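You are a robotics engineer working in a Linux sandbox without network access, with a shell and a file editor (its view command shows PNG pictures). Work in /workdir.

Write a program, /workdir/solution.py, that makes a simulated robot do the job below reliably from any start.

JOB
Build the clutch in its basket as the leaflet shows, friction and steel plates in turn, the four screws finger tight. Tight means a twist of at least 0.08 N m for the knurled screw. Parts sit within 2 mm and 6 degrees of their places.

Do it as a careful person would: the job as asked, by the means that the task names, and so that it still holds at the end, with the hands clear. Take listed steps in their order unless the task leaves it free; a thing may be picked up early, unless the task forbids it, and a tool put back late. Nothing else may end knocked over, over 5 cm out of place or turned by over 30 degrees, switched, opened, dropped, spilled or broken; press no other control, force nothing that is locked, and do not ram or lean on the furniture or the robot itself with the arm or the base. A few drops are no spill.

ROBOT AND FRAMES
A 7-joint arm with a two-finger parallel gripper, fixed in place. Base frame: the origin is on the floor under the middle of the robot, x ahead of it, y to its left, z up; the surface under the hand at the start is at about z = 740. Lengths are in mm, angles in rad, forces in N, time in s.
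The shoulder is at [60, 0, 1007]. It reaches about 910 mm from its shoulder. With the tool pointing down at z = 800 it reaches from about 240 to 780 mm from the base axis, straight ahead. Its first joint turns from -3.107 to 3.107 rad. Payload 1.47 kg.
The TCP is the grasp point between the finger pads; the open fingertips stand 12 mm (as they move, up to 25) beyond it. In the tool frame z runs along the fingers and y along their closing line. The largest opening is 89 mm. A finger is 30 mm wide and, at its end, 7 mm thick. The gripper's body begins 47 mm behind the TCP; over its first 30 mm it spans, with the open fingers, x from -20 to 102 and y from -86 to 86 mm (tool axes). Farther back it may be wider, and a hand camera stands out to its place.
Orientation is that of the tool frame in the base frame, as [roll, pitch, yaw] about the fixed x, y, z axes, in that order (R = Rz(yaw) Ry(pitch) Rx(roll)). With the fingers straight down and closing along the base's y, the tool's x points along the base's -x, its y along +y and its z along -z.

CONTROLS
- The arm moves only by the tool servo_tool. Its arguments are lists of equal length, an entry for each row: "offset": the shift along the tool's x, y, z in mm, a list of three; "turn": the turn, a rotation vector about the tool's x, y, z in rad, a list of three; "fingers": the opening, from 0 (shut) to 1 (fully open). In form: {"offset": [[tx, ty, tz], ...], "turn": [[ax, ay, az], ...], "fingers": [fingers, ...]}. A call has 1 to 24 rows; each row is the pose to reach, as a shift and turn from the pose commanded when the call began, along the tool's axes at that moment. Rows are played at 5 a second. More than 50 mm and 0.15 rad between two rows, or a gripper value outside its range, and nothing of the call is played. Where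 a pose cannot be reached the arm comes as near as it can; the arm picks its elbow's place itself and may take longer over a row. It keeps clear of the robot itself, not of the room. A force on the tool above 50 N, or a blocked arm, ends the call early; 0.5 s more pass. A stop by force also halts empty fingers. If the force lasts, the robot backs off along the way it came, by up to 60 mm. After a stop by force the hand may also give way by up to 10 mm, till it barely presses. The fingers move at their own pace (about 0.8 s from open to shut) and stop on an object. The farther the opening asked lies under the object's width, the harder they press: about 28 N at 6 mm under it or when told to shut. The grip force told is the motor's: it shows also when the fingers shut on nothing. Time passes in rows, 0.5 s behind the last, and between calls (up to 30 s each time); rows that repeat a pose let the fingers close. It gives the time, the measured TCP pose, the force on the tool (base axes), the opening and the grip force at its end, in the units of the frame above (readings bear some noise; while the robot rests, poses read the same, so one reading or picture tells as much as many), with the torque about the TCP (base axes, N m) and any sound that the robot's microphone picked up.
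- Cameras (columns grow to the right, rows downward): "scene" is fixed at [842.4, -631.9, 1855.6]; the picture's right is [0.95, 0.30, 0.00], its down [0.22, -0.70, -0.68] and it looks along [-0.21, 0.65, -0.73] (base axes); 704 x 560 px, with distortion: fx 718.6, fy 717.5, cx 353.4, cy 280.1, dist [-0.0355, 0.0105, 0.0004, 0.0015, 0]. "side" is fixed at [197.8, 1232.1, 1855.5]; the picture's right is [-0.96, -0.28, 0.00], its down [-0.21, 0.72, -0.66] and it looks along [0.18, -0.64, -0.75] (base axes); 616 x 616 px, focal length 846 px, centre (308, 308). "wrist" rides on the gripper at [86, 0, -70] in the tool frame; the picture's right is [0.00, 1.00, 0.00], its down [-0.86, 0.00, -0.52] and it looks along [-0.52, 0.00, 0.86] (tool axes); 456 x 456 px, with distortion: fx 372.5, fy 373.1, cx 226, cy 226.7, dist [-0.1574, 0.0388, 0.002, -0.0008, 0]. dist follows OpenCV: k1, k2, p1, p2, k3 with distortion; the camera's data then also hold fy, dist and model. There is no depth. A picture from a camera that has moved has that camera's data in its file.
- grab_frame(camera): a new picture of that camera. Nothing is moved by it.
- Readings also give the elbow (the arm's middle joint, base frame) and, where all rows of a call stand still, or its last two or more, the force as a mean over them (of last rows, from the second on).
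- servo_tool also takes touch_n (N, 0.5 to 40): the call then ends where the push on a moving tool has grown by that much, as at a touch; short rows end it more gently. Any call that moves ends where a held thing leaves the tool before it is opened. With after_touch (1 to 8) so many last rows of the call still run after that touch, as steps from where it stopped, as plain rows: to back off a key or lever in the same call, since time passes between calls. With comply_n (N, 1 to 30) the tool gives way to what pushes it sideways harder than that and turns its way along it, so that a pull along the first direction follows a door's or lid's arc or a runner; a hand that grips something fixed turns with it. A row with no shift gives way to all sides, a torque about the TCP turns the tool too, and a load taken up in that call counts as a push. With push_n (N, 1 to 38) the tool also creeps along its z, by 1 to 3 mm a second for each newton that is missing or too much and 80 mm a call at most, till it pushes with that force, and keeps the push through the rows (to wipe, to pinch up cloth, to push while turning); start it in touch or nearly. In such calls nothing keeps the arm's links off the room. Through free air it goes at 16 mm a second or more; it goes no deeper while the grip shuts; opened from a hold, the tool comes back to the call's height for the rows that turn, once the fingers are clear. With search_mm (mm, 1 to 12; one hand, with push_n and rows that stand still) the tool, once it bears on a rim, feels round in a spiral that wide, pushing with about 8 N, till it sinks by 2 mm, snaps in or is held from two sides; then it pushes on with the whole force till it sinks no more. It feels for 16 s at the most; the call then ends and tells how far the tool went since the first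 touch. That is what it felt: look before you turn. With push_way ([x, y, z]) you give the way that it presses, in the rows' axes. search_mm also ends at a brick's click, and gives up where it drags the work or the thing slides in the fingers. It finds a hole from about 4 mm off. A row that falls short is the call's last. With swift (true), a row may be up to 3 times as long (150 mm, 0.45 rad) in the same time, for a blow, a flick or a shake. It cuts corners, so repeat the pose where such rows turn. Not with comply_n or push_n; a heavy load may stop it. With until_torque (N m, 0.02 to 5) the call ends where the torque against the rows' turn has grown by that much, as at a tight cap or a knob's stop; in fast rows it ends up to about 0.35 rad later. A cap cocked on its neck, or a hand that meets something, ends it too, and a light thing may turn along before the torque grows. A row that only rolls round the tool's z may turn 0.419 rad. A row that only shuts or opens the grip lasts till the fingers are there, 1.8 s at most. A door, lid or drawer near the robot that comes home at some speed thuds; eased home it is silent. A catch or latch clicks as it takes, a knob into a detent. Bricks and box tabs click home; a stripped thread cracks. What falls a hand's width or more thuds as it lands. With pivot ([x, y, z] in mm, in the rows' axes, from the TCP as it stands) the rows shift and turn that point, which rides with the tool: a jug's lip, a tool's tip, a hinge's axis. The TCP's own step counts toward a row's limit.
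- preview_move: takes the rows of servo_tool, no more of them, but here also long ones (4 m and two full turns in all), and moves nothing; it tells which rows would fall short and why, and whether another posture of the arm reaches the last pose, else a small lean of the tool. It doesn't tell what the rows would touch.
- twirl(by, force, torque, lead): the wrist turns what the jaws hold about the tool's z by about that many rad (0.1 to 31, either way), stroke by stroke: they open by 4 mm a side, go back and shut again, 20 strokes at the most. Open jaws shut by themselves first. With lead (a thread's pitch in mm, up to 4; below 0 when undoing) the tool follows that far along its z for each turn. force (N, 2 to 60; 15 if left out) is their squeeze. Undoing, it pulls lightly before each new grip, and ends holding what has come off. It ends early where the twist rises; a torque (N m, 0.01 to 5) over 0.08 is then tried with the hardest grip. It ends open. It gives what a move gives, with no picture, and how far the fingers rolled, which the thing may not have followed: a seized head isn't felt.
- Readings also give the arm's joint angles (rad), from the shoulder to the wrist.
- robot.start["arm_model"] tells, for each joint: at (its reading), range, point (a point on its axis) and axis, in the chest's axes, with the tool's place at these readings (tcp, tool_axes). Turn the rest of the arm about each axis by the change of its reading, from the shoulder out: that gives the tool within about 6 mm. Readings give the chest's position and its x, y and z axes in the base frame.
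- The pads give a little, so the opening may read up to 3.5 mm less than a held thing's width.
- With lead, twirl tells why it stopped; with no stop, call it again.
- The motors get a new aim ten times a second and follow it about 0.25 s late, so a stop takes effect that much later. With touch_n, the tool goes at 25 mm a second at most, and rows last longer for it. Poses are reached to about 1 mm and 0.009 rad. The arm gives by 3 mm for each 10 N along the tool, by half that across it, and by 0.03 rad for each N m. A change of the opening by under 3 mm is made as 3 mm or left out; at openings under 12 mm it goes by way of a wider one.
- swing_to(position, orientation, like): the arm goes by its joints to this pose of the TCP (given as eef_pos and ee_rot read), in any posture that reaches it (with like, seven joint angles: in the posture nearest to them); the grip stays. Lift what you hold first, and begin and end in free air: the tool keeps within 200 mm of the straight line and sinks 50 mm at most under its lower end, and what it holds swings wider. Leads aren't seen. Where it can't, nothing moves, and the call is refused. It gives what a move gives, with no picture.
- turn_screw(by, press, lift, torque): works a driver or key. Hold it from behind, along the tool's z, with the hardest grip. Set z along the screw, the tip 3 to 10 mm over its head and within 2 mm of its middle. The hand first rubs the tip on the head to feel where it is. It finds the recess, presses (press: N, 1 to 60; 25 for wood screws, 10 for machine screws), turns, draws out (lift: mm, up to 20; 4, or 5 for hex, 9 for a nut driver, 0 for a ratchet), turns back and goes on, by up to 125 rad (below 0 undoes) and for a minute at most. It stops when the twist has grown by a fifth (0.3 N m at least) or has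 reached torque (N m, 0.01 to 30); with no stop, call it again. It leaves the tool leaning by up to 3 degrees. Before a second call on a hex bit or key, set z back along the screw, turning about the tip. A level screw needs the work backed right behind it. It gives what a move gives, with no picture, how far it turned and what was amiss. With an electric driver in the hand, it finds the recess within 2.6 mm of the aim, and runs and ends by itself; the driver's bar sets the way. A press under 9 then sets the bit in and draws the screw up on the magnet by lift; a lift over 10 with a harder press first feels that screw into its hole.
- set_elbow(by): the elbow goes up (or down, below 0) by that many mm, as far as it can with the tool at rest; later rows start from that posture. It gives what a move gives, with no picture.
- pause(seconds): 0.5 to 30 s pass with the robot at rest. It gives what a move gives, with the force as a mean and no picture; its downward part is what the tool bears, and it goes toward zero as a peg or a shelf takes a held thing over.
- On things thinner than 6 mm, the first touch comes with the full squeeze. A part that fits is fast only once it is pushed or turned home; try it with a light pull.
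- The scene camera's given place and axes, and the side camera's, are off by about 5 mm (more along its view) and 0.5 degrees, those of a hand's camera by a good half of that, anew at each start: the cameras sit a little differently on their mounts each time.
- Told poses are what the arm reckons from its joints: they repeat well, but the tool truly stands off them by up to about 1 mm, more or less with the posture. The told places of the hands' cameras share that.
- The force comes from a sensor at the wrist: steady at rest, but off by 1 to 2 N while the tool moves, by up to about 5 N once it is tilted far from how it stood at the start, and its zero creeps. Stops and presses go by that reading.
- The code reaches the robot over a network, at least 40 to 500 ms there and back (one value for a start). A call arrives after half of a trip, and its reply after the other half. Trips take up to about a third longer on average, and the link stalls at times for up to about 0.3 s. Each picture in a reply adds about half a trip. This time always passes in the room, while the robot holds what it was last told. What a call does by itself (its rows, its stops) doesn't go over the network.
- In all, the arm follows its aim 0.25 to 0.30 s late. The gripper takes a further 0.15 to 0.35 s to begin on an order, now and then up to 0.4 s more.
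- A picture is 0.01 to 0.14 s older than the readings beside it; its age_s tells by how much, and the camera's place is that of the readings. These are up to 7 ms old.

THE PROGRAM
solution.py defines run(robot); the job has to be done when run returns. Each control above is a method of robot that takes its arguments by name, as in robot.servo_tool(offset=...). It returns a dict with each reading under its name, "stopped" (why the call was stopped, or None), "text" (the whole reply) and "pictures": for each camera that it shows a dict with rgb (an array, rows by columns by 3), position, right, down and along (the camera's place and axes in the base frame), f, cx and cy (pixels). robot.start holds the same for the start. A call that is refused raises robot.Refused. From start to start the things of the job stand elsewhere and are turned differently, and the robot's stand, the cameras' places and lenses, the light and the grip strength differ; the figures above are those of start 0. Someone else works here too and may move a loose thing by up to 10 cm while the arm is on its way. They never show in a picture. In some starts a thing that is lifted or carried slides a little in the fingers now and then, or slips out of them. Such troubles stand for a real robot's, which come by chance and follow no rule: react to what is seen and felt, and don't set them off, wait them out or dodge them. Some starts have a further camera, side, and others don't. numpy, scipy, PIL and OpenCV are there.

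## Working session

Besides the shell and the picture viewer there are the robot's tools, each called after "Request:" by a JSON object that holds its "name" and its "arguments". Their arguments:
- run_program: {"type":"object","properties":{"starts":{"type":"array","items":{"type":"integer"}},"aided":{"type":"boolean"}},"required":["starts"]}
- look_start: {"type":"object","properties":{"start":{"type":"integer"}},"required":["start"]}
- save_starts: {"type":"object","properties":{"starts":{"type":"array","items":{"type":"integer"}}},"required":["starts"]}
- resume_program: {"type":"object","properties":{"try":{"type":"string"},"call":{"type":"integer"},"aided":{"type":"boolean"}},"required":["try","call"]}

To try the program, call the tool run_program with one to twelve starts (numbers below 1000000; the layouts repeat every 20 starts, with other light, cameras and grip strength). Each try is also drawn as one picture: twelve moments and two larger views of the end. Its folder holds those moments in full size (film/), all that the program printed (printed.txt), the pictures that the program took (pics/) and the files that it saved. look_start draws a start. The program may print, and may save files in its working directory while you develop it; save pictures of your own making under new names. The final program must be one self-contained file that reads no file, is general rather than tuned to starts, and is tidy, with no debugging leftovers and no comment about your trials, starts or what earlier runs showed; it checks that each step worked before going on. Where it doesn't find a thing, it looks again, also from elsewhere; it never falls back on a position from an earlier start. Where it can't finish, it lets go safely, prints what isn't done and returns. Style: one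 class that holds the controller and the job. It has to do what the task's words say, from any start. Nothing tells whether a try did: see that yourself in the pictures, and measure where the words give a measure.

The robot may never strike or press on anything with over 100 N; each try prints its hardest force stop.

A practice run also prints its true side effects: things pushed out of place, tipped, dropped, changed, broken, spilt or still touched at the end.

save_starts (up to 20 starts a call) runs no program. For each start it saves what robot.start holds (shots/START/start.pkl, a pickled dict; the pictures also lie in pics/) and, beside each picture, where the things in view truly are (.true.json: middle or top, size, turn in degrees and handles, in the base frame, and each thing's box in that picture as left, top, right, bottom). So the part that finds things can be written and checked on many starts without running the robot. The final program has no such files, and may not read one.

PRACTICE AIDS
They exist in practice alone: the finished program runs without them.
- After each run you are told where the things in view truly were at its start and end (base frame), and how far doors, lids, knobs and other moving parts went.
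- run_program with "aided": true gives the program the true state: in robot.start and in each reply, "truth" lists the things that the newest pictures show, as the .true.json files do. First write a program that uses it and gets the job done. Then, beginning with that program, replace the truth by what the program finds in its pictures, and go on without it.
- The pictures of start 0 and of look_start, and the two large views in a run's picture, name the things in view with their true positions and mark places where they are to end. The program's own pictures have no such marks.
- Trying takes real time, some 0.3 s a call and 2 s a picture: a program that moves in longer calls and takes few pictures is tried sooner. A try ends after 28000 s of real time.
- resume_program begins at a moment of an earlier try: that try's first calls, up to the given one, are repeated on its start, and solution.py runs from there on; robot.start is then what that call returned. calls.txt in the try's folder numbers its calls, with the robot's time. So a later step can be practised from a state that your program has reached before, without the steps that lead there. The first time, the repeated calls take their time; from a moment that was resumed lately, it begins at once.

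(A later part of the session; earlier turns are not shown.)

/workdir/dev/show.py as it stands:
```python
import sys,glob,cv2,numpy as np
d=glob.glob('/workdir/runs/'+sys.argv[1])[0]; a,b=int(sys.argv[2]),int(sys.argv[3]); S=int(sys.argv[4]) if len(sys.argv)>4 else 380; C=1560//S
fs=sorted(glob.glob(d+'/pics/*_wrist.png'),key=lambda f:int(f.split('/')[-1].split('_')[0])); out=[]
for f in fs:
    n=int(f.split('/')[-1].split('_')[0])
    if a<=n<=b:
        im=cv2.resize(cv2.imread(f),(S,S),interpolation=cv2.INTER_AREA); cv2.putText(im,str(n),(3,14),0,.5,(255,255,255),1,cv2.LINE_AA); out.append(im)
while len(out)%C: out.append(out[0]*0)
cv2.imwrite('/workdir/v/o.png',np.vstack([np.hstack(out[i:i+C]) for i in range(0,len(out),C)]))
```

View /workdir/v/o.png

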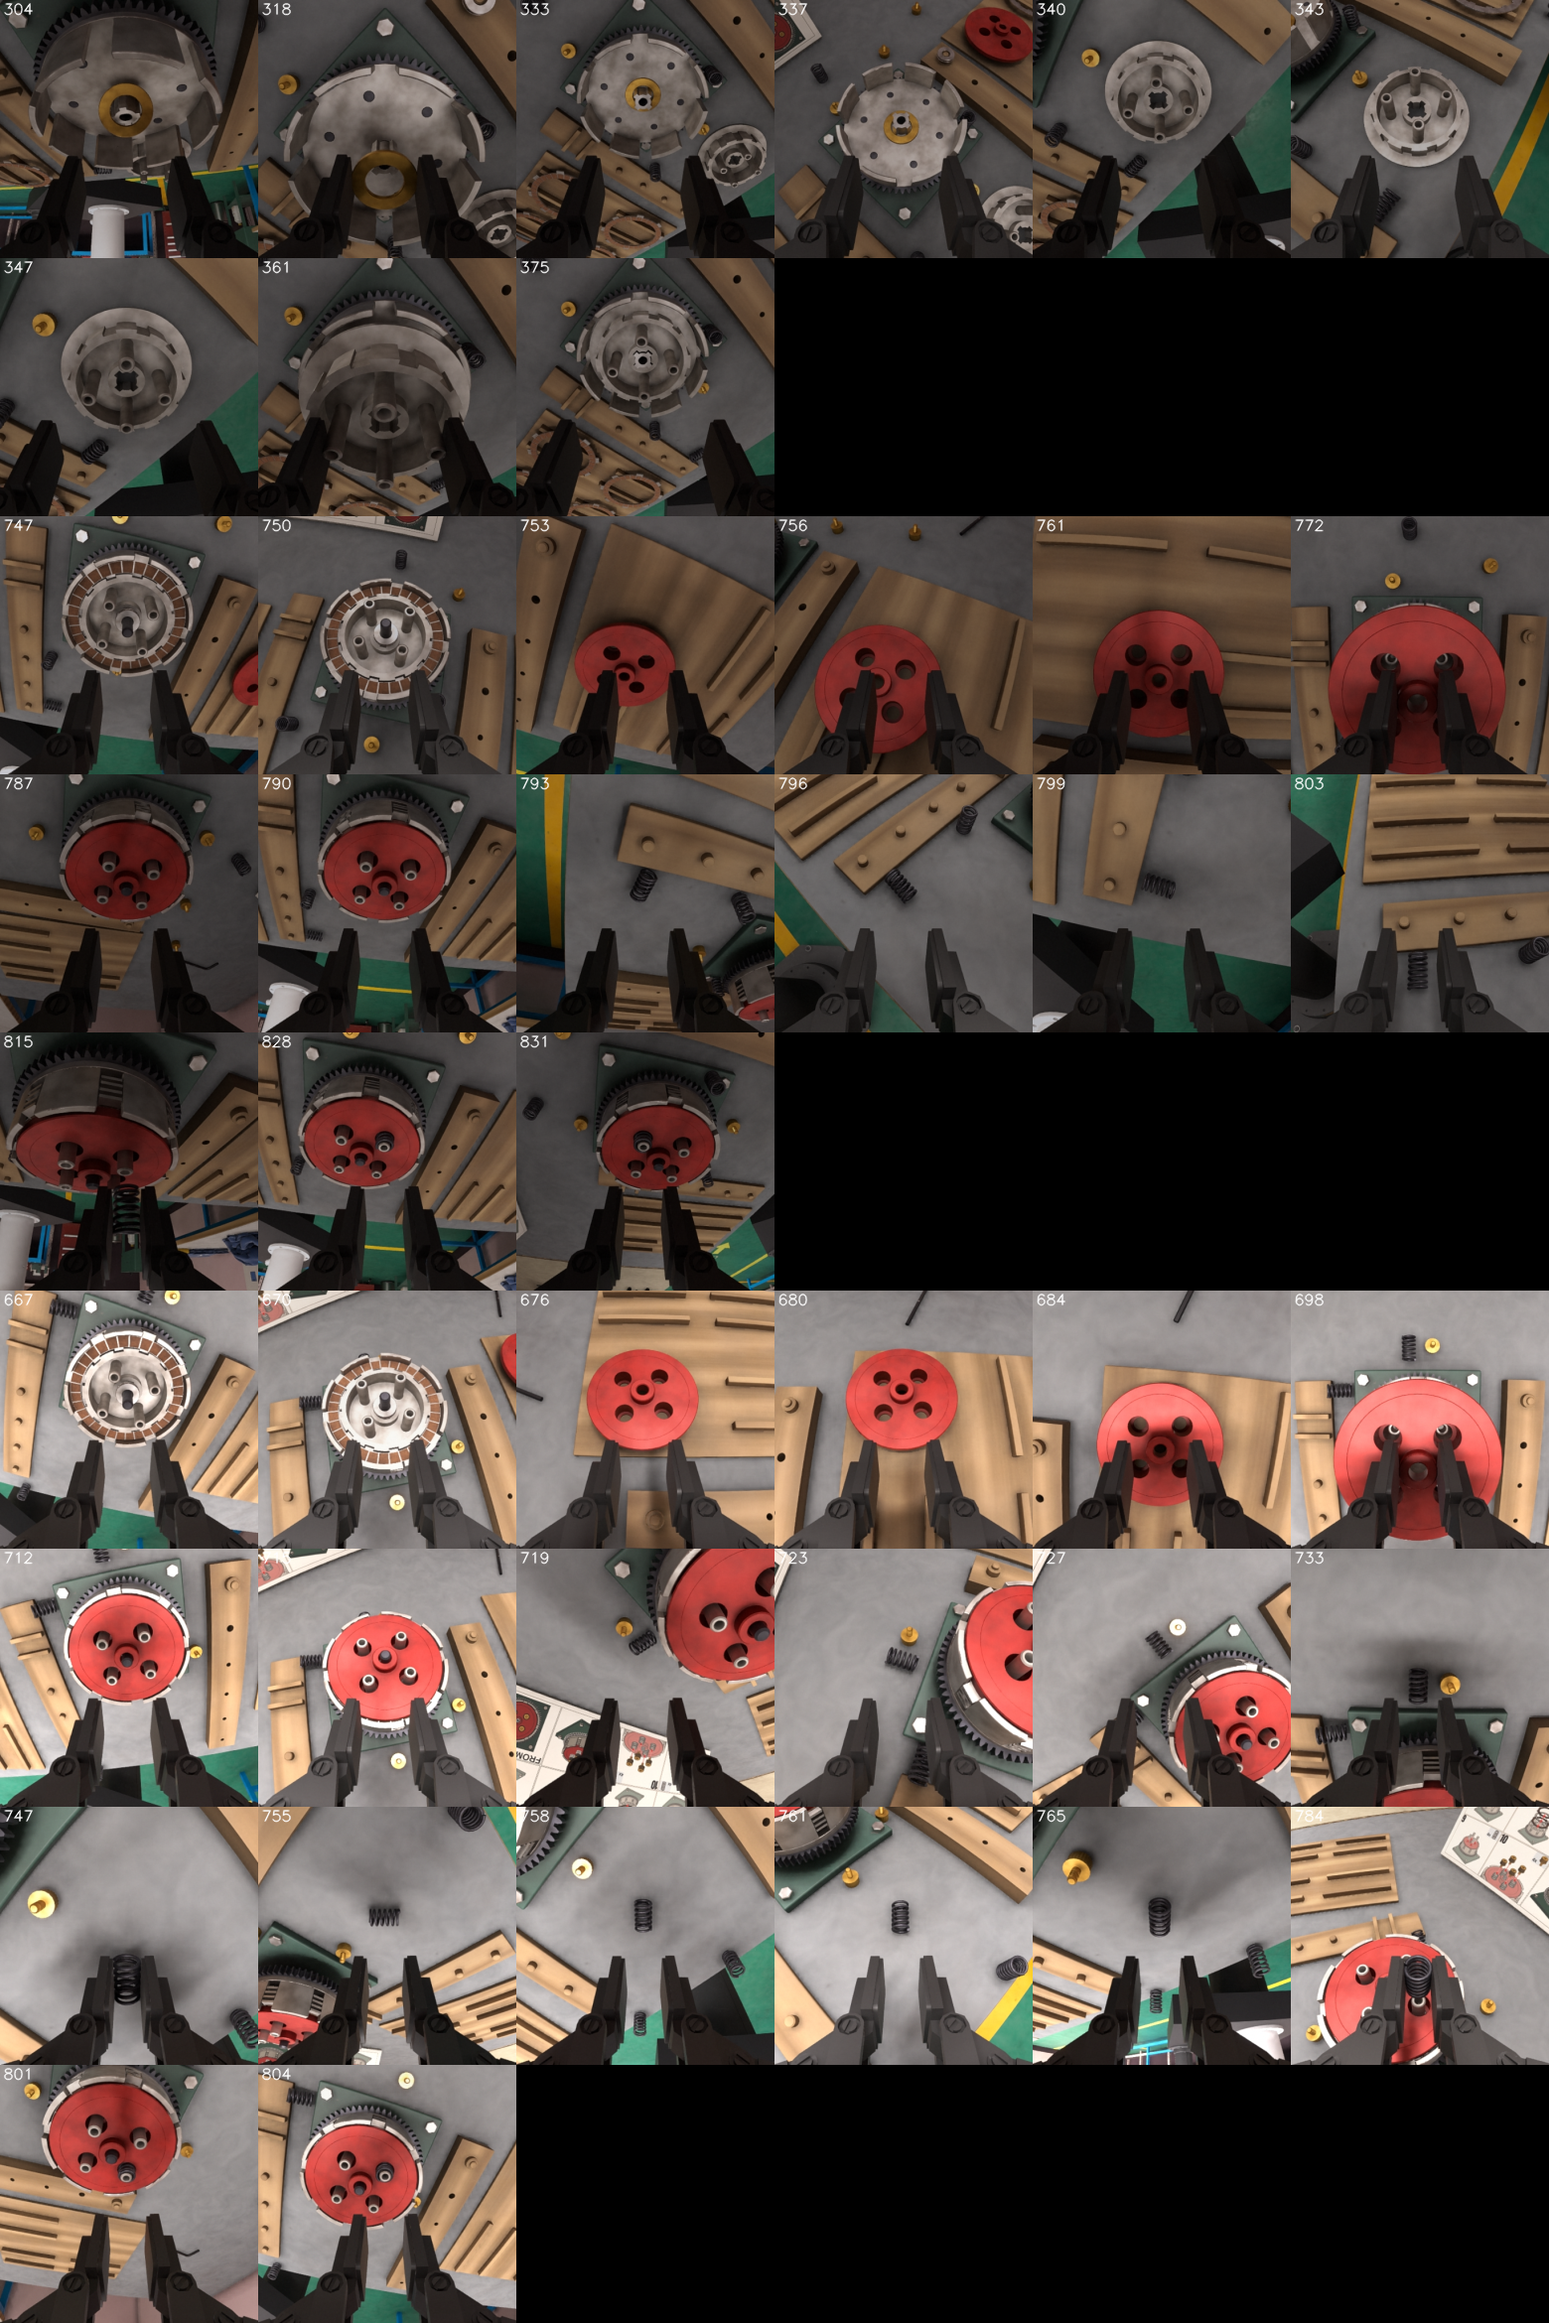

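```bash
cd /workdir && python3 dev/show.py 045_start108 470 582 190
```

```text
(no output)
```

View /workdir/v/o.png

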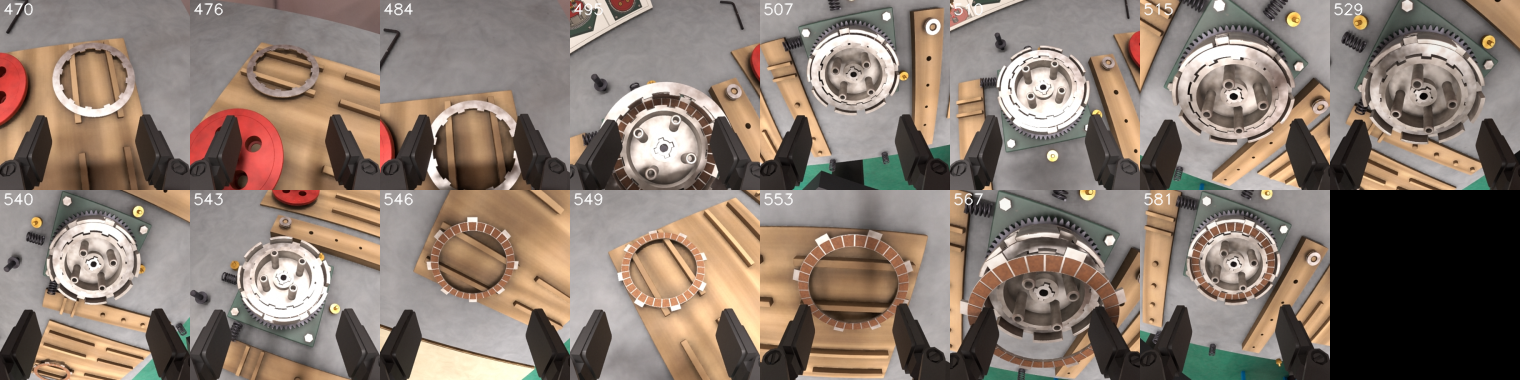

